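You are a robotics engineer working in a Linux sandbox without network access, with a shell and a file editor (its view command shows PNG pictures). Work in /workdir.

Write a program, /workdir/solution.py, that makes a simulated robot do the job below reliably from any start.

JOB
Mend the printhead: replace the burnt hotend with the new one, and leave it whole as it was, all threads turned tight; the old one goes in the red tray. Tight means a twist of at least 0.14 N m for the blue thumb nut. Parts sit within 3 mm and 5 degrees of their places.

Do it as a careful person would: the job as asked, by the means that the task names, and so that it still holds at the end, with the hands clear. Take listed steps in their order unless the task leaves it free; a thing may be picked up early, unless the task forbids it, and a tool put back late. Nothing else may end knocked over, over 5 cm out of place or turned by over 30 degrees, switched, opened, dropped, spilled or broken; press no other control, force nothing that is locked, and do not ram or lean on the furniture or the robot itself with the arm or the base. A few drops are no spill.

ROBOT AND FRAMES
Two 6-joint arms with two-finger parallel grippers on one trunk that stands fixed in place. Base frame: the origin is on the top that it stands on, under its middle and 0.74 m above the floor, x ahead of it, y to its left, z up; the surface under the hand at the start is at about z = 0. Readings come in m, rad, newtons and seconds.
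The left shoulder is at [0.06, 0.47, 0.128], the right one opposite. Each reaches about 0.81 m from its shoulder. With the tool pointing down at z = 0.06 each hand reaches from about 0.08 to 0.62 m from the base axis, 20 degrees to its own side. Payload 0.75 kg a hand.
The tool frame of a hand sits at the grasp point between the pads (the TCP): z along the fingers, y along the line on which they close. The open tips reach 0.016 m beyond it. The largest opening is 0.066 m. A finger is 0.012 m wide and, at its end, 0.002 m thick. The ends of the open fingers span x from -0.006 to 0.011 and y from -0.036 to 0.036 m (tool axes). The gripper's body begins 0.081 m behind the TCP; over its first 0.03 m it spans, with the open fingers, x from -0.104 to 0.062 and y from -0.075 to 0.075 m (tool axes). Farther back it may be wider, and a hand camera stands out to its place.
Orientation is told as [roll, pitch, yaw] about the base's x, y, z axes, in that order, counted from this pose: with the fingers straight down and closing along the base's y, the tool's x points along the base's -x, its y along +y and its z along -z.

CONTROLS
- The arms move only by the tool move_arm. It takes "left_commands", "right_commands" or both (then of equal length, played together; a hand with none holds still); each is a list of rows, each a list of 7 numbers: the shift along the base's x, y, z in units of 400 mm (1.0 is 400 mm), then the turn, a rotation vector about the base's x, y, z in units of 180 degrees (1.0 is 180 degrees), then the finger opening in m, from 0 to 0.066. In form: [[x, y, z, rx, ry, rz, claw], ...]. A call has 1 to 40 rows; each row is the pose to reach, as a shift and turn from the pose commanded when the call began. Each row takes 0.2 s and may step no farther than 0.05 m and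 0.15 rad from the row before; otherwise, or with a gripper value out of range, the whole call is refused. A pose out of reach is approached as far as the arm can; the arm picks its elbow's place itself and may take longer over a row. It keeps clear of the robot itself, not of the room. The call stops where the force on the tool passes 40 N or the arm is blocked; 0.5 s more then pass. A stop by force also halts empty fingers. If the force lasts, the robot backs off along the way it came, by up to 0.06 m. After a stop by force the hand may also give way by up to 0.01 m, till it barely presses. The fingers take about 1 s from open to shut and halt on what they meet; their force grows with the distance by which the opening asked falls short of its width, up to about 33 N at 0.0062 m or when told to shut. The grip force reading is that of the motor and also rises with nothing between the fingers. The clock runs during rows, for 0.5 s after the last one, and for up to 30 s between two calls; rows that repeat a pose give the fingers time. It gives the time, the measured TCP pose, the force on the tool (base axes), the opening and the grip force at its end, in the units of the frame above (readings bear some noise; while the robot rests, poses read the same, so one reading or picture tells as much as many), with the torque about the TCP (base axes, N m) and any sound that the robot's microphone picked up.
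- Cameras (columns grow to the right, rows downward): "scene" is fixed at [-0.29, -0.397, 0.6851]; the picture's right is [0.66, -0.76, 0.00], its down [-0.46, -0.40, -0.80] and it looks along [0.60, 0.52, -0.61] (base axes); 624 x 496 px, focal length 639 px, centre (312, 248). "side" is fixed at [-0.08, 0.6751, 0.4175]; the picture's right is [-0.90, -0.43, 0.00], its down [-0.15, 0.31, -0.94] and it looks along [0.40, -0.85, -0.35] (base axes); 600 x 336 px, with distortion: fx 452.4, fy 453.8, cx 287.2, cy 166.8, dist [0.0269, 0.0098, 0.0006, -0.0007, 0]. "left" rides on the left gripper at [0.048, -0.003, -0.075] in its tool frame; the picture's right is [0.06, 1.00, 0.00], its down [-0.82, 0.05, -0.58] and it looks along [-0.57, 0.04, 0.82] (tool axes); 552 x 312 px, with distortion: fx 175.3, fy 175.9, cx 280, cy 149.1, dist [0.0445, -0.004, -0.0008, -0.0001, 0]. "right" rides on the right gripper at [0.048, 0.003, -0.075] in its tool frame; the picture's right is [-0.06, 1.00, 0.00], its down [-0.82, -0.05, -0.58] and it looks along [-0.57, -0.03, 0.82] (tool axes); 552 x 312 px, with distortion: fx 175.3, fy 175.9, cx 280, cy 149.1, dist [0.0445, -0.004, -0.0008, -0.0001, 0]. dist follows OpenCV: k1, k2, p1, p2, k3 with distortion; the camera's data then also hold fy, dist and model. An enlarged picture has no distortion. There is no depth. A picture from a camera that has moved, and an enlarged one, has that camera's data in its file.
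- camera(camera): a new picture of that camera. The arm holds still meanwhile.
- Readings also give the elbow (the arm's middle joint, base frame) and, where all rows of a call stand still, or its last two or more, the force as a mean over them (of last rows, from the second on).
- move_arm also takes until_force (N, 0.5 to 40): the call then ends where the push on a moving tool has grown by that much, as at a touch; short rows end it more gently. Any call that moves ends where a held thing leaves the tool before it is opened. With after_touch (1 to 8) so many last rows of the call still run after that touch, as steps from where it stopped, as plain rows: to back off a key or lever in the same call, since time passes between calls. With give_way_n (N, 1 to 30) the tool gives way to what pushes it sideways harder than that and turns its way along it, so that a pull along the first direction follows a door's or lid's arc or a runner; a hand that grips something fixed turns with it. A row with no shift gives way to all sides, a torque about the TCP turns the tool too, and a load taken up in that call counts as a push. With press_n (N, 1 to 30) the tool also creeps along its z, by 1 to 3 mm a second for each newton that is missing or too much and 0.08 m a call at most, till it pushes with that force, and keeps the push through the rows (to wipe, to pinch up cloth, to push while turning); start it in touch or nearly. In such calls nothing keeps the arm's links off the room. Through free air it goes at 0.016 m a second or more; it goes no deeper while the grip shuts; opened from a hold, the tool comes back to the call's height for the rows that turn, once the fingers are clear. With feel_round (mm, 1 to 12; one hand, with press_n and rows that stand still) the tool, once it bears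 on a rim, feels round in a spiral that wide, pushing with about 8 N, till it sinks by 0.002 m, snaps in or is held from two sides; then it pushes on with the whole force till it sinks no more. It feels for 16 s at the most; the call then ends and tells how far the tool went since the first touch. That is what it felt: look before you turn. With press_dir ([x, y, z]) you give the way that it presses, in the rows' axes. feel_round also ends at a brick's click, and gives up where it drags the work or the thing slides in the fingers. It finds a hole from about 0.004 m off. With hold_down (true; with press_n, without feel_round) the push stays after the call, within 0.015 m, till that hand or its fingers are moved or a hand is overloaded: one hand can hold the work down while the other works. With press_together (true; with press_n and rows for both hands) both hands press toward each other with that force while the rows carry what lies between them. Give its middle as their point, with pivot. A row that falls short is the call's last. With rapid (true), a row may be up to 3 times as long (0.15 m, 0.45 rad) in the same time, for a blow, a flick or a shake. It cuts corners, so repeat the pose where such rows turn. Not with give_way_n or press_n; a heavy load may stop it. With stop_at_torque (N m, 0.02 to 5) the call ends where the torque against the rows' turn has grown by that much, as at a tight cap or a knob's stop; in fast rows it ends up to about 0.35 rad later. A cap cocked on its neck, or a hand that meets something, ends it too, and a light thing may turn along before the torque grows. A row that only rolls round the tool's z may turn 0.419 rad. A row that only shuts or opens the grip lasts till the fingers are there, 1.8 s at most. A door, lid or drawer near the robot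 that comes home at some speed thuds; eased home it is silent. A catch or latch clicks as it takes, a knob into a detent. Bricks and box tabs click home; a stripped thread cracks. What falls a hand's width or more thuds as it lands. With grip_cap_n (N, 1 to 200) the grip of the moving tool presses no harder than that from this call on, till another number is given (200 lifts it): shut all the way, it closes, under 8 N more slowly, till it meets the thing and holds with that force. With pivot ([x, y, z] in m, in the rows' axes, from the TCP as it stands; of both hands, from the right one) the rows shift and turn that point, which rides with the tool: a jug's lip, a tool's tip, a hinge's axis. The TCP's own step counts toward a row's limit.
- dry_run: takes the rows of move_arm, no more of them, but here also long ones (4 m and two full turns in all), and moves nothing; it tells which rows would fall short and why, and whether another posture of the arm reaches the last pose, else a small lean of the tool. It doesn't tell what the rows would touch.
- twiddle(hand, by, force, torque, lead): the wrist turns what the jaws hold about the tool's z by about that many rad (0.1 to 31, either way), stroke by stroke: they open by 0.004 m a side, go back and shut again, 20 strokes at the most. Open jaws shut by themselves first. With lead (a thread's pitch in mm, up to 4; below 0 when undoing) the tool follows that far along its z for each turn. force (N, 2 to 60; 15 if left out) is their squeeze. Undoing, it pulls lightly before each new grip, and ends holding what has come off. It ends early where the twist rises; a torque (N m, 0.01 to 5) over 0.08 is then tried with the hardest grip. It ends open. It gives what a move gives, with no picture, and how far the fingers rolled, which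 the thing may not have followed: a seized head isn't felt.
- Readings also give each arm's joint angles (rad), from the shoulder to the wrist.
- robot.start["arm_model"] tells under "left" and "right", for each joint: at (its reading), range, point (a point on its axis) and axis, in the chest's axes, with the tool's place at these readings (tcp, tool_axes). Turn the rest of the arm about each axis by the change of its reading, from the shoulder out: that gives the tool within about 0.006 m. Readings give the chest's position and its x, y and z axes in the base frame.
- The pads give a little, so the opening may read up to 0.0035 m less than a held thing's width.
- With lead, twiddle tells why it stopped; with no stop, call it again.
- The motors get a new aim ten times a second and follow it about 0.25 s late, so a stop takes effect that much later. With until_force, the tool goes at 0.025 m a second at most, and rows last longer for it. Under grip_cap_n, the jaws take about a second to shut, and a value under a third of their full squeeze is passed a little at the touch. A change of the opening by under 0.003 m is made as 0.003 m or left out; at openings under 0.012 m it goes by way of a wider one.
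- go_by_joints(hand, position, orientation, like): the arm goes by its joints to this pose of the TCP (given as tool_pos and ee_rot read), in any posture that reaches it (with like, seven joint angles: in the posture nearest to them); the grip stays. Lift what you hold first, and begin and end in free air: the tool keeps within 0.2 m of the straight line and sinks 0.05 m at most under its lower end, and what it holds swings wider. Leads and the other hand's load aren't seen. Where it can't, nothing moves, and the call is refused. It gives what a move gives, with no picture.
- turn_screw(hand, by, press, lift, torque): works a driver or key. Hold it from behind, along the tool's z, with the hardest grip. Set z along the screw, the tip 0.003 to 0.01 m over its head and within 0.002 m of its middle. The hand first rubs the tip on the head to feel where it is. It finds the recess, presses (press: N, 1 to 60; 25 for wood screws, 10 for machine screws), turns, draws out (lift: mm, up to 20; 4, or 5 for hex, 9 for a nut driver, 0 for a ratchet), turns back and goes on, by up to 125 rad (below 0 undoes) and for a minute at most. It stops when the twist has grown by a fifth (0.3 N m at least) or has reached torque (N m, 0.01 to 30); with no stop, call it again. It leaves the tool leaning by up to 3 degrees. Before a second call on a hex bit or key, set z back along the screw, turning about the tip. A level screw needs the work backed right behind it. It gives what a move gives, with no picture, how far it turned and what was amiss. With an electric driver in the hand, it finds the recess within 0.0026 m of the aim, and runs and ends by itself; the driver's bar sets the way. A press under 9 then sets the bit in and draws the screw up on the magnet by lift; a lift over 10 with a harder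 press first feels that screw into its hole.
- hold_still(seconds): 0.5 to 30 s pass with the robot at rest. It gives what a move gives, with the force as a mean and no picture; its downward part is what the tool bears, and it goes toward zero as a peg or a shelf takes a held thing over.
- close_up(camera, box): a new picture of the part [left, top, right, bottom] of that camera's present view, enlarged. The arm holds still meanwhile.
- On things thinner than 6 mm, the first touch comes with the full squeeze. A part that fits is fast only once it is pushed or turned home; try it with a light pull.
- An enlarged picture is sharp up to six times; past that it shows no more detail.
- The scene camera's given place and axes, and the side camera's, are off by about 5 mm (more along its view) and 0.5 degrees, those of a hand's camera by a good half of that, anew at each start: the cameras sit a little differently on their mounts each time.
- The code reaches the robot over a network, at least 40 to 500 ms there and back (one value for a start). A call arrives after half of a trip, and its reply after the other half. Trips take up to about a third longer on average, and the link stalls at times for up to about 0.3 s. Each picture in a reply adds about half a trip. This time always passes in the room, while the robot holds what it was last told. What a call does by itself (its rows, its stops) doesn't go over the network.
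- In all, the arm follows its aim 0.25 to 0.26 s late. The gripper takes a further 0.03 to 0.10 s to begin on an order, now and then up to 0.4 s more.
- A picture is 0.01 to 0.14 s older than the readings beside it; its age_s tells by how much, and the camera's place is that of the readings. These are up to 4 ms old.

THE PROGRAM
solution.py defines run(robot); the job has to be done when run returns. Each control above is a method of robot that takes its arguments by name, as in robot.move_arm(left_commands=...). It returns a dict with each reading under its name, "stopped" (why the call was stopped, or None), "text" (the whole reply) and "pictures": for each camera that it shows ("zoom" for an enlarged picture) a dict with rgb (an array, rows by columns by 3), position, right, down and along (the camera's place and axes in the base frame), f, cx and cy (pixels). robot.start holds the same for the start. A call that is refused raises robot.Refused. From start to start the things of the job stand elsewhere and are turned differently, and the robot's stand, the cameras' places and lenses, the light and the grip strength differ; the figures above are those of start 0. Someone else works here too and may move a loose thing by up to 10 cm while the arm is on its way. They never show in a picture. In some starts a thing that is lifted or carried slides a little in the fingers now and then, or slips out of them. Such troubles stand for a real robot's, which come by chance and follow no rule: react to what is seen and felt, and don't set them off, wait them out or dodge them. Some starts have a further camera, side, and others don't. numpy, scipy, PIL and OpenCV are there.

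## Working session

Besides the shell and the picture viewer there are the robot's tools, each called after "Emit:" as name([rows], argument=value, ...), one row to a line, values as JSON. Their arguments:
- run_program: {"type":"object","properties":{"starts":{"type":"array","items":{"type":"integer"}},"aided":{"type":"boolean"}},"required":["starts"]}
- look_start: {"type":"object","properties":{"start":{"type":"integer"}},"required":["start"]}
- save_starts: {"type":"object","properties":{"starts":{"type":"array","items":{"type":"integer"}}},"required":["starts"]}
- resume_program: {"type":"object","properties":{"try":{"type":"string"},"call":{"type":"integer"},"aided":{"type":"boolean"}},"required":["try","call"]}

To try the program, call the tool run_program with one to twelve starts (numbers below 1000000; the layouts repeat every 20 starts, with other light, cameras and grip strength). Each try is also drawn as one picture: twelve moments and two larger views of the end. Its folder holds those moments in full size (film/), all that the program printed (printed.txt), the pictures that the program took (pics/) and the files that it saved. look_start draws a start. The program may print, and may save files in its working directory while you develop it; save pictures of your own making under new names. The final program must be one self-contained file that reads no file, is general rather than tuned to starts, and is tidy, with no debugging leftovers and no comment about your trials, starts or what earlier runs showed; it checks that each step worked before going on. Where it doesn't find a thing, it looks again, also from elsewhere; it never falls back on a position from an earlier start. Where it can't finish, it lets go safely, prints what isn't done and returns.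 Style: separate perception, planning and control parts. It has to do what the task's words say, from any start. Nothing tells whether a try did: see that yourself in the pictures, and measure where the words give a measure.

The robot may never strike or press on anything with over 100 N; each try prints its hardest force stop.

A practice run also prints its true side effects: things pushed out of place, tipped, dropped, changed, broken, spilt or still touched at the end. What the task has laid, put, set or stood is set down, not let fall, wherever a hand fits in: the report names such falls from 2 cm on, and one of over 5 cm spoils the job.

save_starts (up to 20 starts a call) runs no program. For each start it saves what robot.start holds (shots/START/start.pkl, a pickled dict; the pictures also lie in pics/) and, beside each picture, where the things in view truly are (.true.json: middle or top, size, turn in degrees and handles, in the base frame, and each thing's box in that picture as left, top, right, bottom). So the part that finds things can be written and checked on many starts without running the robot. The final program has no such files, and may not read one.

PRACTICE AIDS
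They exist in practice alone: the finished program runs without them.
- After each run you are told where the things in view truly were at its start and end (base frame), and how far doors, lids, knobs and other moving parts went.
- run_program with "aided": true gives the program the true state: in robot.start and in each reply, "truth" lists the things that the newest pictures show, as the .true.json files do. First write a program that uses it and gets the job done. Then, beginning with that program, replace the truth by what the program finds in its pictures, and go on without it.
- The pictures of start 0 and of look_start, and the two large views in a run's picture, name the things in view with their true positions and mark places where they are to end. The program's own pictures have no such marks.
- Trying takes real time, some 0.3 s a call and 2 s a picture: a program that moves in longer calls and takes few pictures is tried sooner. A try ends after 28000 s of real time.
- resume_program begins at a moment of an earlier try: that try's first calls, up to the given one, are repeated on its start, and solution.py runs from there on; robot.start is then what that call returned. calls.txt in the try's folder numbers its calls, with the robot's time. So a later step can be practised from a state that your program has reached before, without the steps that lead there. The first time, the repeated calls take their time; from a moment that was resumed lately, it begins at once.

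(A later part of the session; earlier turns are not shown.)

```bash
cd /workdir; cat build.py; cat dev/h.py; cat dev/ed.py; cat dev/lg.sh; cat dev/replay.py; cat dev/reg.py
```

```text
import glob,sys
text=''.join(open(f).read() for f in sorted(glob.glob('/workdir/src/*.py')))
open('/workdir/dev/job.py','w').write(text)
if 'final' in sys.argv: open('/workdir/solution.py','w').write(text)
compile(text,'job','exec'); print(len(text.splitlines()),'lines')
import sys,pickle,time,os,zlib; sys.path.insert(0,'/workdir/dev'); sys.path.insert(0,'/workdir')
import job; from job import *
from PIL import Image
np.set_printoptions(precision=1,suppress=True,linewidth=170)
CUR=None
def current(): return CUR
class Tap:
    def __init__(s,robot,start=None,n=0):
        global CUR; CUR=s
        s.r=robot; s.start=start or robot.start; s.Refused=robot.Refused; s.log=[]; s.pics=[]; s.n=n; s.truth={}; s.clock=0; s.note(robot.start)
    def __reduce__(s): return (current,())
    def note(s,r):
        if r.get('truth'):
            s.lasttruth=r['truth']
            for t in r['truth']: s.truth[t['name']]=t
        s.clock=r.get('clock',s.clock)
    def __getattr__(s,n):
        f=getattr(s.r,n)
        def g(**k):
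            s.n+=1; r=f(**k); s.note(r)
            s.pics=s.pics[-2:]+[{k:{**v,'rgb':cv2.imencode('.png',v['rgb'])[1]} for k,v in r['pictures'].items()}] if r.get('pictures') else s.pics
            if r.get('sound'): log('SOUND',r['sound'])
            s.log.append((s.n,n,k,{a:b for a,b in r.items() if a!='pictures'})); return r
        return g
    def save(s): pickle.dump(s.log,open('log.pkl','wb')); pickle.dump(s.start,open('start.pkl','wb'))
    def checkpoint(s,name,state):
        pickle.dump((s.start,s.n,pickle.dumps(state)),open(f'cp_{name}.pkl','wb'))
def restore(robot,path):
    start,n,blob=pickle.load(open(path,'rb')); t=Tap(robot,start,n); return t,loads(blob)
class _Any:
    def __new__(c,*a): return object.__new__(c)
class _U(pickle.Unpickler):
    def find_class(s,m,n): return _Any if n in ('Kind','Grip','Hold') else super().find_class(m,n)
def loads(blob):
    import io; return _U(io.BytesIO(blob)).load()
def renew(b):
    b.table.solids,b.table.pose=TABLE,pose(); b.board.solids,b.stand.solids=BOARD,STAND
    for p,k,s in zip(b.parts,(TRAY,COVER,NEW_HOTEND,BURNT_HOTEND,NUT,NUT),(None,COVER_SEAT,HOTEND_SEAT,HOTEND_SEAT,*NUT_SEATS)):
        p.kind,p.solids,p.seat=k,k.solids,s; p.__dict__.pop('holds',None)
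def log(*a):
    with open('log.txt','a') as f: print(f'{CUR.n:4d} {CUR.clock:5.0f}',*a,file=f)
def drawn(fit,p,gamma=0.7):
    im=np.clip((p.rgb/255.)**gamma*255,0,255).astype(np.uint8)
    for o in fit.outlines:
        if o.picture is p:
            gaps,_=o.misfit(); uv,_=p.project(o.view.pose,o.points())
            for q,g in zip(uv,o.on_edge()): cv2.circle(im,(int(round(q[0])),int(round(q[1]))),1,(0,255,0) if g else (255,0,255),-1)
    return im
def sheet(fit,path):
    ims=[drawn(fit,p) for v in fit.views for p in v.pictures]
    ims=[cv2.resize(i,(i.shape[1]*312//i.shape[0],312),interpolation=cv2.INTER_AREA) for i in ims]
    Image.fromarray(np.hstack(ims)).save(path,quality=88)
def err(a,b):
    s=step_between(a,b); return f'{s[:3]/MM} {s[3:]/DEG}'
def rel(bench,T):
    R=inverse(bench.stand.pose)@T; return f'{R[:3,3]/MM} z{R[:3,2]*57.3}'
def true_rel(name,near=None):
    P=np.array(CUR.start_stand) if 'start_stand' in CUR.__dict__ else None
    ts=[t for t in getattr(CUR,'__dict__').get('lasttruth',[]) if name.split()[-1] in t['name'] and name.split()[0] in t['name']]
    st=CUR.truth.get('printhead')
    if not ts or not st: return ''
    c=[(np.array(t['centre'])-[*st['centre'][:2],0.012])/MM for t in ts]
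    k=int(np.argmin([np.linalg.norm(x-near) for x in c]))
    return f"T{c[k].round().astype(int)} y{ts[k]['yaw']:.0f} t{ts[k]['tilt']:.0f}"
_look=Eyes.look; _run=Fit.run; LAST=[None]
def frun(self,r):
    if len(self.bodies)>2: LAST[0]=self
    return _run(self,r)
Fit.run=frun
def look(self,hand,part=None,leeway=IN_HAND):
    before=hand.tool; t0=time.process_time(); LAST[0]=None; CUR.pics=[]
    blob=pickle.dumps((self.bench,self.hands,self.scene_camera,hand,part,leeway)) if 'runs' in os.getcwd() else None
    try: _look(self,hand,part,leeway)
    finally:
        if blob: os.makedirs('looks',exist_ok=True); pickle.dump((zlib.compress(blob),CUR.pics,CUR.lasttruth if 'lasttruth' in CUR.__dict__ else None),open(f'looks/{CUR.n:04d}.pkl','wb'))
        f=LAST[0]; b=self.bench; p=part
        if f:
            sheet(f,f'm{CUR.n:04d}.jpg')
            msg=f'look {hand.side[0]} bench {f.support([b.board,b.stand],f.views[0])} corr {np.linalg.norm((hand.tool-before)[:3,3])/MM:.1f}'
            if p: msg+=f' | {p.name} {[f.support([p],v) for v in f.views]} at {rel(b,p.pose)} {true_rel(p.name,(p.position-b.stand.position)/MM)} tool {carry(inverse(hand.tool),p.position)/MM}'
            log(msg,f'w{hand.width/MM:.1f} cpu {time.process_time()-t0:.1f}')
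Eyes.look=look
def traced(cls,name,show=lambda *a,**k:''):
    f=getattr(cls,name)
    def g(self,*a,**k):
        t0=time.process_time(); r=f(self,*a,**k); log(f'<{name}>',show(r,*a),f'cpu {time.process_time()-t0:.1f}'); return r
    setattr(cls,name,g)
def tool_text(T): return f'lean {angle_between(T[:3,2],-Z)/DEG:.0f} wrist az {np.degrees(np.arctan2(-T[1,2],-T[0,2])):.0f} cam {"up" if T[2,0]>0 else "down"}'
if 'runs' in os.getcwd():
    traced(Eyes,'find',lambda r,p,v:f'{p.name} {v.name} {r} {p.position/MM} {p.axis*57.3}')
    traced(Eyes,'find_seated',lambda r,p:f'{p.name} {r}')
    _st=Eyes.still_there
    def st(self,p):
        r=_st(self,p)
        if not r: log('<gone>',p.name)
        return r
    Eyes.still_there=st
    _pick=Worker.reach_for
    def rf(self,hand,part,tool,opening): log('<reach>',hand.side,part.name,tool_text(tool),f'open {opening/MM:.0f}'); return _pick(self,hand,part,tool,opening)
    Worker.reach_for=rf
    _wind=Worker.wind
    def wd(hand,step):
        n=CUR.n; r=_wind(hand,step); s=hand.side
        log('<wind>',step,f'fr {np.mean(hand.idle_torques):.2f}',' '.join(f"{x[3][s+'_torque'][2]*100:.0f}" for x in CUR.log if x[0]>n),f'-> {r:.2f}'); return r
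    Worker.wind=staticmethod(wd)
    for _n in ('put_aside','scrap','build_in','screw_on'):
        def mk(_n,f=getattr(Worker,_n)):
            def g(self,part):
                CUR.checkpoint(f'{CUR.n}',self); log('==',_n,part.name); return f(self,part)
            return g
        setattr(Worker,_n,mk(_n))
    _ti=Trouble.__init__
    def ti(self,*a): log('TROUBLE',*a); _ti(self,*a)
    Trouble.__init__=ti
def whole(robot,cp=None,most=None):
    """the job, from its start or from a checkpoint"""
    if most: job.MOST_STEPS=most
    if robot.start['clock']>0:
        import glob
        mine=lambda r:(round(r['clock'],1),tuple(np.round(r['left_tool_pos'],3)),tuple(np.round(r['right_tool_pos'],3)))
        for f in sorted(glob.glob('/workdir/runs/*/log.pkl'))[::-1]:
            d=os.path.dirname(f); ns={int(c.split('cp_')[-1][:-4]) for c in glob.glob(d+'/cp_[0-9]*.pkl')}
            hits=[x[0] for x in (pickle.load(open(f,'rb')) if ns else []) if x[0] in ns and 'clock' in x[3] and abs(x[3]['clock']-robot.start['clock'])<0.6 and np.allclose(x[3]['left_tool_pos'],robot.start['left_tool_pos'],atol=.002) and np.allclose(x[3]['right_tool_pos'],robot.start['right_tool_pos'],atol=.002)]
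            if hits: cp=f'{d}/cp_{hits[0]}.pkl'; break
        assert cp,'no checkpoint'
    if cp is None: traced(Worker,'recover'); return job.run(Tap(robot))
    t,w=restore(robot,cp); traced(Worker,'recover'); job.Worker=lambda r:w; w.planner.failed=getattr(w.planner,'failed',[]); w.eyes.refuted=[]; renew(w.bench)
    job.run(t)
def guarded(main):
    def run(robot):
        import traceback
        try: main(robot)
        except Exception: log(traceback.format_exc()); print(traceback.format_exc()[-300:])
        finally: CUR.save()
    return run
def inject(drops,seed=0):
    """drops: {(part name, n-th carry): tilt in degrees}; lets the part go somewhere on its way"""
    rng=np.random.default_rng(seed); _travel=Worker.travel; count={}
    def travel(self,hand,target):
        p=hand.held
        if p: count[p.name]=count.get(p.name,0)+1
        if not p or (p.name,count[p.name]) not in drops: return _travel(self,hand,target)
        self.park(hand.partner); path=self.planner.route(hand,target); hand.follow(path[:max(2,int(len(path)*rng.uniform(.1,.9)))])
        tilt=drops[p.name,count[p.name]]
        if tilt:
            hand.move(shifted(hand.tool,Z*max(.16-hand.bottom(hand.tool),0)))
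            for s in BOTH:
                try: hand.move(turned_about(hand.tool,p.position,p.pose[:3,0]*s*tilt*DEG)); break
                except Trouble: pass
        log('DROP',p.name,rel(self.bench,p.pose))
        for hand.opening in (.066,0.): hand.play([hand.aim])
        raise Trouble('injected drop')
    Worker.travel=travel
import os; os.chdir('/workdir')
import glob
def P(k): return glob.glob(f'/workdir/src/{k}*.py')[0] if k.isdigit() else k
def sub(k,a,b,n=1):
    path=P(k); s=open(path).read(); assert s.count(a)>=1,(path,a); open(path,'w').write(s.replace(a,b) if n==0 else s.replace(a,b,n))
def between(k,a,b,new):
    path=P(k); s=open(path).read(); i=s.index(a); j=s.index(b,i) if b else len(s); open(path,'w').write(s[:i]+new+s[j:])
#!/bin/bash
# lg.sh run from to : compact log
awk -v a=${2:-0} -v b=${3:-99999} '($1+0>=a && $1+0<=b && $1 ~ /^[0-9]+$/) || /^[A-Za-z.]*(Error|Trouble|Refused)/ || /line [0-9]+, in/' /workdir/runs/$1/log.txt | sed -E 's/ +/ /g; s/\[ /[/g; s/ cpu [0-9.]+//; s/ ?57\.[0-9]\]/]/; s/look //; s/bench //; s/thumb //; s/, /\//g; s/File "[^"]*"//' | cut -c1-190
"""replay.py [-o] looks/NNNN.pkl ... : re-run logged looks with the present code"""
import h; from h import *
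class Fake:
    def __init__(s,start,pics):
        s.start=start; s.Refused=Exception
        s.q=[{k:{**v,'rgb':cv2.imdecode(v['rgb'],cv2.IMREAD_COLOR)} for k,v in p.items()} for p in pics]
    def camera(s,**k): return {'pictures':s.q.pop(0)}
    close_up=camera
def refresh(b):
    b.board.solids,b.stand.solids,b.table.solids=BOARD,STAND,TABLE; b.table.pose=pose()
    for p,k in zip(b.parts,(TRAY,COVER,NEW_HOTEND,BURNT_HOTEND,NUT,NUT)): p.kind,p.solids=k,k.solids
def load(path):
    blob,pics,truth=pickle.load(open(path,'rb')); start=pickle.load(open(os.path.dirname(path)+'/../start.pkl','rb'))
    t=Tap(Fake(start,pics)); t.lasttruth=truth; t.note({'truth':truth})
    b,hands,cam,hand,part,leeway=pickle.loads(zlib.decompress(blob)); refresh(b)
    e=Eyes(t,hands); e.bench,e.scene_camera=b,cam
    return e,hand,part,leeway
def replay(path,out=None):
    e,hand,part,leeway=load(path); b=e.bench; before=hand.tool; bad=''; t0=time.process_time()
    try: h._look(e,hand,part,leeway)
    except Trouble as x: bad=str(x)
    f=h.LAST[0]
    msg=f"{path.split('runs/')[-1].replace('/looks','')[:-4]} {f.support([b.board,b.stand],f.views[0])} corr {np.linalg.norm((hand.tool-before)[:3,3])/MM:.1f}"
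    if part: msg+=f' | {part.name} {[f.support([part],v) for v in f.views]} {rel(b,part.pose)} {true_rel(part.name,(part.position-b.stand.position)/MM)}'
    if out: sheet(f,out)
    return ' '.join(msg.split()).replace('[ ','[')+f' {time.process_time()-t0:.1f}s '+bad,f
if __name__=='__main__':
    a=sys.argv[1:]; o='-o' in a
    for p in a:
        if p!='-o': print(replay(p,f'/workdir/view/r{os.path.basename(p)[:4]}.jpg' if o else None)[0],flush=True)
"""reg.py tag step : replay every step-th look of runs 028+, store results; reg.py a b : compare"""
from replay import *
import glob,collections
from multiprocessing import Pool
def one(p):
    try:
        e,hand,part,leeway=load(p); b=e.bench; bad=0
        try: h._look(e,hand,part,leeway)
        except Trouble: bad=1
        f=h.LAST[0]
        if not part: return None
        t=[t for t in CUR().lasttruth or [] if part.name.split()[-1] in t['name'] and part.name.split()[0] in t['name']]
        st=CUR().truth.get('printhead')
        d=None
        if t and st: d=min(((part.position-b.stand.position)-(np.array(x['centre'])-[*st['centre'][:2],0.012]) for x in t),key=np.linalg.norm)/MM
        state='held' if part is hand.held else 'in' if part in b.built_in else 'loose'
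        return p,part.name,state,bad,f.support([part]),f.support([b.board,b.stand],f.views[0]),d,f.support([part],f.views[-1])[1]
    except Exception as x: return None
CUR=h.current
def show(tag):
    R=pickle.load(open(f'/tmp/reg_{tag}.pkl','rb')); G=collections.defaultdict(list)
    for r in R: G[r[1],r[2]+('1' if r[2]=='held' and r[7]<=15 else '')].append(r)
    for k in sorted(G):
        g=G[k]; s=np.array([r[4][0]/max(r[4][1],1) for r in g]); d=np.array([r[6] for r in g if r[6] is not None and not r[3]])
        print(f'{tag} {k[0]:13s}{k[1]:6s} n{len(g):3d} bad {sum(r[3] for r in g)} sup {np.percentile(s,5):.2f} {np.median(s):.2f} rms',np.sqrt((d**2).mean(0)).round(2).tolist(),'mean z',d[:,2].mean().round(2))
    print('bench',np.percentile([r[5][0]/max(r[5][1],1) for r in R],[1,5,50]).round(2).tolist())
if __name__=='__main__':
    tag=sys.argv[1]
    if len(sys.argv)>2:
        files=sorted(glob.glob(f'../runs/{sys.argv[3] if len(sys.argv)>3 else "028"}_*/looks/*.pkl'))[::int(sys.argv[2])]
        with Pool(2) as P: R=[r for r in P.map(one,files,4) if r]
        pickle.dump(R,open(f'/tmp/reg_{tag}.pkl','wb'))
    show(tag)
```

```bash
cd /workdir; cat src/10*.py src/20*.py src/30*.py
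```

```text
import contextlib
import functools
import itertools
from collections import namedtuple

import cv2
import numpy as np
from scipy.spatial import ConvexHull
from scipy.spatial.transform import Rotation

MM = 0.001
DEG = np.pi / 180
X, Y, Z = np.eye(3)


# ======================================================================================
# Geometry: poses are 4 x 4 matrices, lengths are metres
# ======================================================================================

def unit(v):
    return np.asarray(v, float) / np.linalg.norm(v)


def turn(vector):
    return Rotation.from_rotvec(np.array(vector, float)).as_matrix()


def turn_vector(rotation):
    return Rotation.from_matrix(np.array(rotation)).as_rotvec()


def angle_between(a, b):
    return float(np.arccos(np.clip(unit(a) @ unit(b), -1, 1)))


def swing(a, b):
    """The shortest rotation that takes direction a to direction b."""
    axis = np.cross(a, b)
    if np.linalg.norm(axis) < 1e-9:
        axis = np.cross(a, X if abs(unit(a)[0]) < 0.9 else Y)
    return turn(unit(axis) * angle_between(a, b))


def pose(position=(0, 0, 0), rotation=np.eye(3)):
    result = np.eye(4)
    result[:3, :3], result[:3, 3] = rotation, position
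    return result


def inverse(frame):
    return pose(-frame[:3, :3].T @ frame[:3, 3], frame[:3, :3].T)


def carry(frame, points):
    return np.asarray(points, float) @ frame[:3, :3].T + frame[:3, 3]


def shifted(frame, shift):
    return pose(frame[:3, 3] + shift, frame[:3, :3])


def nudged(frame, step):
    """The frame shifted by step[:3] and turned about its origin by step[3:] (base axes)."""
    return pose(frame[:3, 3] + step[:3], turn(step[3:]) @ frame[:3, :3])


def step_between(start, end):
    return np.r_[end[:3, 3] - start[:3, 3], turn_vector(end[:3, :3] @ start[:3, :3].T)]


def spun(frame, angle):
    """The frame turned about its own z."""
    return frame @ pose(rotation=turn(Z * angle))


def turned_about(frame, point, vector):
    return pose(point, turn(vector)) @ shifted(frame, -point)


def wrapped(angle):
    return (angle + np.pi) % (2 * np.pi) - np.pi


FINGERS_DOWN = np.diag([-1.0, 1.0, -1.0])


class Chain:
    """Kinematics of one arm, from the model that the robot gives."""

    MOVING = [0, 1, 3, 4, 5, 6]
    INWARD_SWING = 1.33

    def __init__(self, start, side):
        model = start["arm_model"][side]
        chest = np.array(start["chest position"])
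        self.rest = np.array(model["at"])[self.MOVING]
        self.limits = np.array(model["range"])[self.MOVING]
        self.limits[0, 1] = self.INWARD_SWING
        self.points = np.array(model["point"])[self.MOVING] + chest
        self.axes = np.array([unit(model["axis"][i]) for i in self.MOVING])
        axes = Rotation.from_matrix(np.array(model["tool_axes"]).T).as_matrix()
        self.tool = pose(np.array(model["tcp"]) + chest, axes)
        self.span = np.linalg.norm(self.points[[2, 4]] - self.points[[1, 2]], axis=1).sum()

    def lay_out(self, joints):
        """The tool's pose, and each joint's place and axis."""
        turns = Rotation.from_rotvec(self.axes * (joints - self.rest)[:, None]).as_matrix()
        link, points, axes = np.eye(4), [], []
        for rotation, point, axis in zip(turns, self.points, self.axes):
            points.append(carry(link, point))
            axes.append(link[:3, :3] @ axis)
            link = link @ pose(point - rotation @ point, rotation)
        return link @ self.tool, np.array(points), np.array(axes)

    def forward(self, joints):
        return self.lay_out(joints)[0]

    def jacobian(self, joints):
        tool, points, axes = self.lay_out(joints)
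        return tool, np.vstack([np.cross(axes, tool[:3, 3] - points).T, axes.T])

    def posture(self, target):
        """The joint angles for a pose with the elbow up and the wrist bent down, or None."""
        wrist = carry(target @ inverse(self.tool), self.points[4])
        if np.linalg.norm(wrist - self.points[1]) > self.span:
            return None
        now, then = (point - self.points[0] for point in (self.points[4], wrist))
        seed = self.rest.copy()
        seed[0] += wrapped(np.arctan2(then[1], then[0]) - np.arctan2(now[1], now[0])) * self.axes[0, 2]
        joints = self.solve(target, seed)
        if joints is not None:
            if wrapped(joints[4]) < 0:
                joints[3:] = joints[3] + np.pi, -joints[4], joints[5] + np.pi
            joints[3:] = wrapped(joints[3:])
        return joints

    def solve(self, target, seed):
        """The joint angles near seed that give the target pose, or None."""
        joints = np.array(seed, float)
        for _ in range(40):
            tool, jacobian = self.jacobian(joints)
            error = step_between(tool, target)
            if np.abs(error).max() < 1e-6:
                return joints
            step = np.linalg.solve(jacobian.T @ jacobian + 1e-6 * np.eye(6), jacobian.T @ error)
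            joints += step / max(1.0, np.abs(step).max() / 0.4)
        return None

    def margins(self, joints):
        return np.minimum(joints - self.limits[:, 0], self.limits[:, 1] - joints)

    def line(self, joints, target, stride=0.02):
        """Joint angles, one set a row, that lead the tool straight to the target, or None."""
        here = self.forward(joints)
        step = step_between(here, target)
        count = int(max(np.linalg.norm(step[:3]) / stride, np.linalg.norm(step[3:]) / 0.1)) + 1
        path = []
        for k in range(1, count + 1):
            joints = self.solve(nudged(here, step * k / count), joints)
            if joints is None or self.margins(joints).min() < -0.05:
                return None
            path.append(joints)
        return path

    def sweep(self, start, end):
        """Joint angles, one set a row, that change evenly from start to end."""
        tools = [self.forward(joints) for joints in np.linspace(start, end, 9)]
        steps = np.array([step_between(a, b) for a, b in zip(tools, tools[1:])])
        pace = max(np.linalg.norm(steps[:, :3], axis=1).max() / 0.03, np.linalg.norm(steps[:, 3:], axis=1).max() / 0.11)
        return list(np.linspace(start, end, int(8 * pace) + 2)[1:])


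# ======================================================================================
# Shapes: every thing is a few convex solids, each of one paint
# ======================================================================================

PAINTS = {
    "nothing": (128, 128, 128), "robot": (32, 31, 31), "table": (115, 120, 130),
    "board": (160, 148, 125), "grey": (100, 100, 105), "black": (40, 40, 42),
    "steel": (135, 135, 138), "burnt": (60, 43, 34), "orange": (185, 95, 42),
    "blue": (35, 70, 150), "red": (160, 40, 38), "tray": (165, 66, 62), "bore": (14, 20, 40),
    "soot": (42, 39, 39),
}
PAINT = {name: index for index, name in enumerate(PAINTS)}
ROUGH = np.inf
FAR = 0.03
BOTH = (-1, 1)


class Solid:
    """The convex hull of some corners, true to the real thing within error (both in mm)."""

    def __init__(self, corners, paint, error=0.15):
        self.corners = np.array(corners, float) * MM
        self.paint, self.error = PAINT[paint], error * MM
        hull = ConvexHull(self.corners)
        self.planes = hull.equations[np.unique(hull.equations.round(7), axis=0, return_index=True)[1]]
        self.middle = (self.corners.min(axis=0) + self.corners.max(axis=0)) / 2
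        self.radius = np.linalg.norm(self.corners - self.middle, axis=1).max()
        face, corner = np.nonzero(hull.neighbors > np.arange(len(hull.neighbors))[:, None])
        normals = hull.equations[np.c_[face, hull.neighbors[face, corner]], :3]
        ends = np.c_[hull.simplices[face, (corner + 1) % 3], hull.simplices[face, (corner + 2) % 3]]
        flatness = (normals[:, 0] * normals[:, 1]).sum(axis=1)
        self.edges, self.edge_normals = ends[flatness < 0.99999], normals[flatness < 0.99999]

    def skin(self):
        """Points along the edges, the closer together the smaller the solid is."""
        spacing = max(2 * MM, self.radius / 10)
        points = np.concatenate([np.linspace(a, b, int(np.linalg.norm(b - a) / spacing) + 2)
                                 for a, b in self.corners[self.edges]])
        return points[np.unique((points / spacing).round(), axis=0, return_index=True)[1]]

    def entry(self, origin, rays):
        """How far each unit ray goes before it enters the solid (inf where it misses)."""
        result = np.full(len(rays), np.inf)
        offset = self.middle - origin
        near = np.flatnonzero(offset @ offset - (rays @ offset) ** 2 < self.radius ** 2)
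        slope = rays[near] @ self.planes[:, :3].T
        reach = -(self.planes[:, :3] @ origin + self.planes[:, 3]) / (slope + 1e-15)
        enter = np.where(slope < 0, reach, -np.inf).max(axis=1)
        leave = np.where(slope < 0, np.inf, reach).min(axis=1)
        hit = (enter < leave) & (enter > 0)
        result[near[hit]] = enter[hit]
        return result

    def distance(self, points):
        """A lower bound on how near the points come, below zero inside and FAR at most."""
        near = points[((points - self.middle) ** 2).sum(axis=1) < (self.radius + FAR) ** 2]
        return (near @ self.planes[:, :3].T + self.planes[:, 3]).max(axis=1).min(initial=FAR)


def block(xs, ys, zs, paint, bevel=0.0, **error):
    corners = np.array(list(itertools.product(xs, ys, zs)), float)
    if bevel:
        inward = np.sign(corners.mean(axis=0) - corners) * bevel
        corners = np.concatenate([corners + inward * (1 - axis) for axis in (X, Y, Z)])
    return Solid(corners, paint, **error)


def drum(profile, paint, at=(0, 0), sides=36, **error):
    """A solid of revolution about z from (radius, height) pairs."""
    angles = np.arange(sides) * 2 * np.pi / sides
    return Solid([(at[0] + radius * np.cos(a), at[1] + radius * np.sin(a), height)
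                  for radius, height in profile for a in angles], paint, **error)


def rod(radius, zs, paint, at=(0, 0), sides=36, **error):
    return drum([(radius, z) for z in zs], paint, at, sides, **error)


def basin(half_x, half_y, corner, floor, height, taper, paint):
    """A floor and four walls with rounded upright edges, narrower by taper at the foot."""
    rim = [np.array([sx * (half_x - corner + corner * np.cos(a)), sy * (half_y - corner + corner * np.sin(a))])
           for sx in BOTH for sy in BOTH for a in np.linspace(0, np.pi / 2, 5)]
    walls = [[point for point in rim if s * point[k] > half - corner / 3]
             for k, half in enumerate((half_x, half_y)) for s in BOTH]
    foot = 1 - taper / np.array([half_x, half_y])
    return [Solid([*((*point * foot, 0) for point in outline), *((*point, top) for point in outline)], paint, 0.8)
            for outline, top in ((rim, floor), *((wall, height) for wall in walls))]


class Body:
    """A shape at its believed pose."""

    def __init__(self, name, solids, frame):
        self.name, self.solids, self.pose = name, solids, np.array(frame)
        self.radius = max(np.linalg.norm(solid.middle) + solid.radius for solid in solids)

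    def at(self, frame):
        return Body(self.name, self.solids, frame)

    @property
    def position(self):
        return self.pose[:3, 3].copy()

    @property
    def axis(self):
        return self.pose[:3, 2].copy()

    @property
    def skin(self):
        return carry(self.pose, np.concatenate([solid.skin for solid in self.solids]))

    @property
    def bottom(self):
        return min(carry(self.pose, solid.corners)[:, 2].min() for solid in self.solids)

    def entry(self, origin, rays):
        """Range and paint of what each ray meets first on this body."""
        local_origin, local_rays = carry(inverse(self.pose), origin), rays @ self.pose[:3, :3]
        ranges = np.array([solid.entry(local_origin, local_rays) for solid in self.solids])
        first = ranges.argmin(axis=0)
        return ranges.min(axis=0), np.array([solid.paint for solid in self.solids])[first]

    def distance(self, points):
        local = carry(inverse(self.pose), points)
        local = local[(local ** 2).sum(axis=1) < (self.radius + FAR) ** 2]
        return min(solid.distance(local) for solid in self.solids) if len(local) else FAR


def gap(bodies, others):
    """How near two sets of bodies come to each other, FAR at most."""
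    pairs = [(a, b) for a in bodies for b in others
             if np.linalg.norm(a.position - b.position) < a.radius + b.radius + FAR]
    return min((b.distance(a.skin) for pair in pairs for a, b in (pair, pair[::-1])), default=FAR)


def slack(shift_mm, turn_deg, rise_mm=None, tilt_deg=None):
    """Uncertainty of a pose; height and tilt may be known better or worse than the rest."""
    rise_mm = shift_mm if rise_mm is None else rise_mm
    tilt_deg = turn_deg if tilt_deg is None else tilt_deg
    return np.r_[np.array([shift_mm, shift_mm, rise_mm]) * MM,
                 np.array([tilt_deg, tilt_deg, turn_deg]) * DEG]


def within(frame, other, tolerance):
    return np.all(np.abs(step_between(frame, other)) < tolerance)


def cast(bodies, origin, rays):
    """Range, paint and body number of what each ray meets first."""
    ranges, paints = map(np.array, zip(*(body.entry(origin, rays) for body in bodies)))
    owner = ranges.argmin(axis=0)
    nearest = ranges.min(axis=0)
    paint = np.where(np.isinf(nearest), PAINT["nothing"], paints[owner, np.arange(len(rays))])
    return nearest, paint, np.where(np.isinf(nearest), -1, owner)


# ======================================================================================
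# The things of the job, in mm. The stand's frame is on the board under its middle, with y
# along its length; the board uses the same frame. Loose parts have theirs in their middle,
# with z up as they are built in and y along the line on which the fingers take them.
# ======================================================================================

BOARD_THICKNESS = 12 * MM
BOARD_X, BOARD_Y = (-95, 125), (-300, 300)
STUD_SPAN = 38
TRAY_FLOOR = 4 * MM
TRAY_INSIDE = np.array([36, 51, 22]) * MM

BOARD = [block(BOARD_X, BOARD_Y, (-12, 0), "board", bevel=1.5),
         block((-34, -26), (160, 230), (0, 4), "grey", error=ROUGH),
         *(rod(15, (0, 25.7), "grey", (-30, y)) for y in (160, 230)),
         *(block((sx * x, sx * 51.5), (sy * y, sy * 71.5), (0, 4.5), "orange")
           for sx in BOTH for sy in BOTH for x, y in ((45.5, 49.5), (29.5, 65.5)))]
BOARD_EDGES = [*(block((x, x + 0.1), BOARD_Y, (-12, 20), "board") for x in BOARD_X),
               *(block(BOARD_X, (y, y + 0.1), (-12, 20), "board") for y in BOARD_Y)]
LEAFLET_ROOM = [Solid([(x, y, z) for z in (-12, 270) for x in (139 + 0.35 * z, 400) for y in (low, low + 200)],
                      "robot", ROUGH) for low in range(-400, 400, 200)]
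STAND = [block((-45, 45), (-65, 65), (0, 14), "black", bevel=1.0),
         block((-27, 27), (-55, 55), (50, 60), "black", bevel=0.5),
         rod(18.5, (60, 60.2), "steel"),
         *(block((-16, 16), (s * 36, s * 52), (14, 50), "steel") for s in BOTH),
         *(rod(6.5, (60, 80), "steel", (0, s * STUD_SPAN), 6, error=0.4) for s in BOTH),
         *(rod(2.5, (80, 97), "steel", (0, s * STUD_SPAN), 12) for s in BOTH),
         *(rod(2.7, (60, 61.7), "steel", (sx * 20, sy * 48), 16) for sx in BOTH for sy in BOTH)]


def hotend_shape(paint, block_paint, nozzle_paint):
    return [drum([(0.5, -30.5), (3.3, -27.5), (3.3, -24.5)], nozzle_paint, sides=12, error=ROUGH),
            rod(7.9, (-24.5, -13), block_paint),
            rod(2, (-13, -8), "steel", sides=12, error=ROUGH),
            rod(10.9, (-8, 17.5), paint),
            drum([(5.9, 17.5), (5.9, 28.4), (4.6, 29.5)], paint),
            rod(3, (29.5, 30.5), "black", sides=12, error=ROUGH)]


# Where the parts belong, in the stand's frame.
HOTEND_SEAT = pose((0, 0, 62.5 * MM))
COVER_SEAT = pose((0, 0, 75.5 * MM), turn(Z * 90 * DEG))
NUT_SEATS = [pose((0, s * STUD_SPAN * MM, 96.5 * MM)) for s in BOTH]

# frame: where the fingers take a part, closing along its y. width: how wide the part is there.
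# depth: how far along the fingers it sits. cost: how much worse this is than the best grip.
Grip = namedtuple("Grip", "frame width depth cost")
NUT_GRIP = Grip(pose(Z * 2 * MM), 20 * MM, 12 * MM, 0)
NUT_GRIPS = [NUT_GRIP, Grip(pose(Z * -1.5 * MM), 20 * MM, 13 * MM, 4)]
HOTEND_GRIPS = [Grip(pose(Z * 10 * MM), 22 * MM, 10 * MM, 0), Grip(pose(Z * -19.5 * MM), 16 * MM, 11 * MM, 1)]
COVER_GRIPS = [*(Grip(spun(pose(Z * 2 * MM), yaw), 54 * MM, 8 * MM, 0) for yaw in (0, np.pi)),
               *(Grip(spun(pose((0, s * 19 * MM, 4 * MM)), k * np.pi / 2), 32 * MM, 11 * MM, 8) for s in BOTH for k in BOTH)]

# paint: what a thing is spotted by. rests: the ways it can lie, the handiest first. round: whether
# any turn about z leaves it as it is. entries: the heights over its seat at which it meets the
# printhead. squeeze: the force to hold it with.
Kind = namedtuple("Kind", "solids paint rests round entries grips squeeze", defaults=[None] * 3)
UPRIGHT, LYING, UPSIDE_DOWN = (turn(Y * angle * DEG) for angle in (0, 90, 180))
ON_ITS_FLANK = turn(X * 90 * DEG)

TRAY = Kind(basin(45, 60, 8.3, 4, 23, 2, "tray"), "tray", [UPRIGHT], False)
NUT = Kind([drum([(9.95, -2.6), (10.25, -1.6), (10.25, 5.7), (9.7, 6.5)], "blue", error=0.3),
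            rod(6.5, (-6.5, -2.5), "blue"),
            *(rod(3, (s * 6.5, s * 6.55), "bore", sides=20, error=1) for s in BOTH)],
           "blue", [UPRIGHT, LYING, UPSIDE_DOWN], True, [7 * MM], NUT_GRIPS, 20)
COVER = Kind([block((-STUD_SPAN, STUD_SPAN), (-9, 9), (4.5, 14.3), "orange"),
              block((-16, 16), (-21, 21), (4.5, 14.3), "orange"),
              *(rod(10, (4.5, 14.3), "orange", (s * STUD_SPAN, 0)) for s in BOTH),
              *(block((-16, 16), (s * 19, s * 21), (-14.5, 14.3), "orange") for s in BOTH),
              *(block((-14, 14), (s * 21, s * 27), (-14, 13.9), "black") for s in BOTH)],
             "orange", [UPRIGHT, ON_ITS_FLANK, UPSIDE_DOWN], False, [17 * MM], COVER_GRIPS, 25)
NEW_HOTEND, BURNT_HOTEND = (Kind(hotend_shape(*paints), paints[0], [LYING], True, [23 * MM, 5.3 * MM], HOTEND_GRIPS, 30)
                            for paints in (("red", "steel", "orange"), ("burnt", "soot", "soot")))


class Hold:
    """A part's pose in the tool's frame when the fingers come at some pitch to the z of a grip."""

    def __init__(self, grip, pitch):
        self.grip, self.pitch = grip, pitch
        fingers = grip.frame @ pose(rotation=FINGERS_DOWN @ turn(Y * pitch))
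        self.pose = pose((PAD_MIDDLE, 0, grip.depth)) @ inverse(fingers)


class Part(Body):
    """A thing that can be moved. Each looks the same after half a turn about its z."""

    def __init__(self, name, kind, stand_frame, seat=None):
        super().__init__(name, kind.solids, stand_frame if seat is None else stand_frame @ seat)
        self.kind, self.seat = kind, seat

    def holds(self):
        """The holds in which nothing but the pads touches it."""
        holds = [Hold(grip, pitch) for grip in self.kind.grips for pitch in np.arange(-180, 180, 5) * DEG]
        return [hold for hold in holds
                if gap([self.at(hold.pose)], [Body("fingers", finger_shape(hold.grip.width + 2 * MM), pose())]) > 0]

    def resting(self, rotation, ground):
        """Its pose when it lies, turned so, on a point of some surface."""
        return pose(ground - Z * self.at(pose(rotation=rotation)).bottom, rotation)

    def stands_round(self, frame):
        """Whether, at that pose, a turn about the upright leaves it as it is."""
        return self.kind.round and abs(frame[2, 2]) > 0.95

    def lies_round(self, frame):
        return self.kind.round and not self.stands_round(frame)

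    def end_for_end(self, frame):
        """The pose in which it would look most as it does at frame, though the other way round."""
        bulk = max(self.solids, key=lambda solid: solid.radius).middle * self.lies_round(frame)
        return turned_about(frame, carry(frame, bulk), self.alike(frame)[0][:3, 1] * np.pi)

    def alike(self, frame):
        """The poses that are as good as frame; a round part has its y level in them."""
        if self.lies_round(frame):
            level = spun(frame, np.arctan2(frame[2, 1], frame[2, 0]))
            return [level, spun(level, np.pi)]
        return [spun(frame, angle * DEG) for angle in range(0, 360, 15)] if self.kind.round else [frame]

    def squared(self, grasp):
        """Its pose in the tool's frame, turned from grasp as two flat pads turn it."""
        if self.kind.round:
            grasp = spun(grasp, np.arctan2(-grasp[1, 0], grasp[1, 1]))
        face = max((s * grasp[:3, k] for k in (0, 1) for s in BOTH), key=lambda normal: normal[1])
        return pose(PADS, swing(face, Y)) @ shifted(grasp, -PADS)


# The robot's own shape and its table. Fingers and gripper are in the tool's frame.
FINGERTIP = 16 * MM
PAD_MIDDLE = 2.7 * MM
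PADS = X * PAD_MIDDLE + Z * 10 * MM
FULL_OPENING = 0.066


@functools.lru_cache(maxsize=256)
def finger_shape(*openings):
    """The room that both fingers take at all the openings: the tapering ends exactly, the rest roughly."""
    tip, middle = ((-1.5, 8.55), (-0.1, 1.55), 16), ((-18.2, 17.35), (4.55, 22.6), -30)
    knuckle, root = ((-28, 27), (4.5, 26), -48), ((-28, 27), (4.5, 28), -82)
    return [Solid([(x, s * (opening / 2 / MM + y), z) for xs, ys, z in sections
                   for x in xs for y in ys for opening in openings], "robot", error)
            for s in BOTH for sections, error in (((tip, middle), 0.15), ((middle, knuckle, root), ROUGH))]


GRIPPER = [block((-36, 36), (-75, 75), (-108, -81), "robot", error=ROUGH),
           block((-32, 32), (-32, 32), (-225, -108), "robot", error=ROUGH),
           block((30, 63), (-10, 10), (-92, -64), "robot", error=ROUGH),
           block((-118, -30), (-23, 23), (-146, -102), "robot", error=ROUGH)]
ARM_LINK = [rod(38, (-20, 320), "robot", sides=12, error=ROUGH)]
PEDESTAL = [rod(114, (0, 30), "robot", sides=12, error=ROUGH), rod(78, (30, 150), "robot", sides=12, error=ROUGH)]
TABLE = [block((-80, 650), (-650, 650), (-30, 0), "table", error=ROUGH)]
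TRUNK = [rod(48, (0, 36), "robot", sides=16, error=ROUGH),
         rod(44, (36, 115), "robot", sides=16, error=ROUGH),
         *(Solid([(24 * np.cos(a) - 0.34 * (z - 115), 22 * np.sin(a), z)
                  for a in np.arange(12) * np.pi / 6 for z in (low, low + 150)], "robot", ROUGH)
           for low in range(115, 900, 150))]
```

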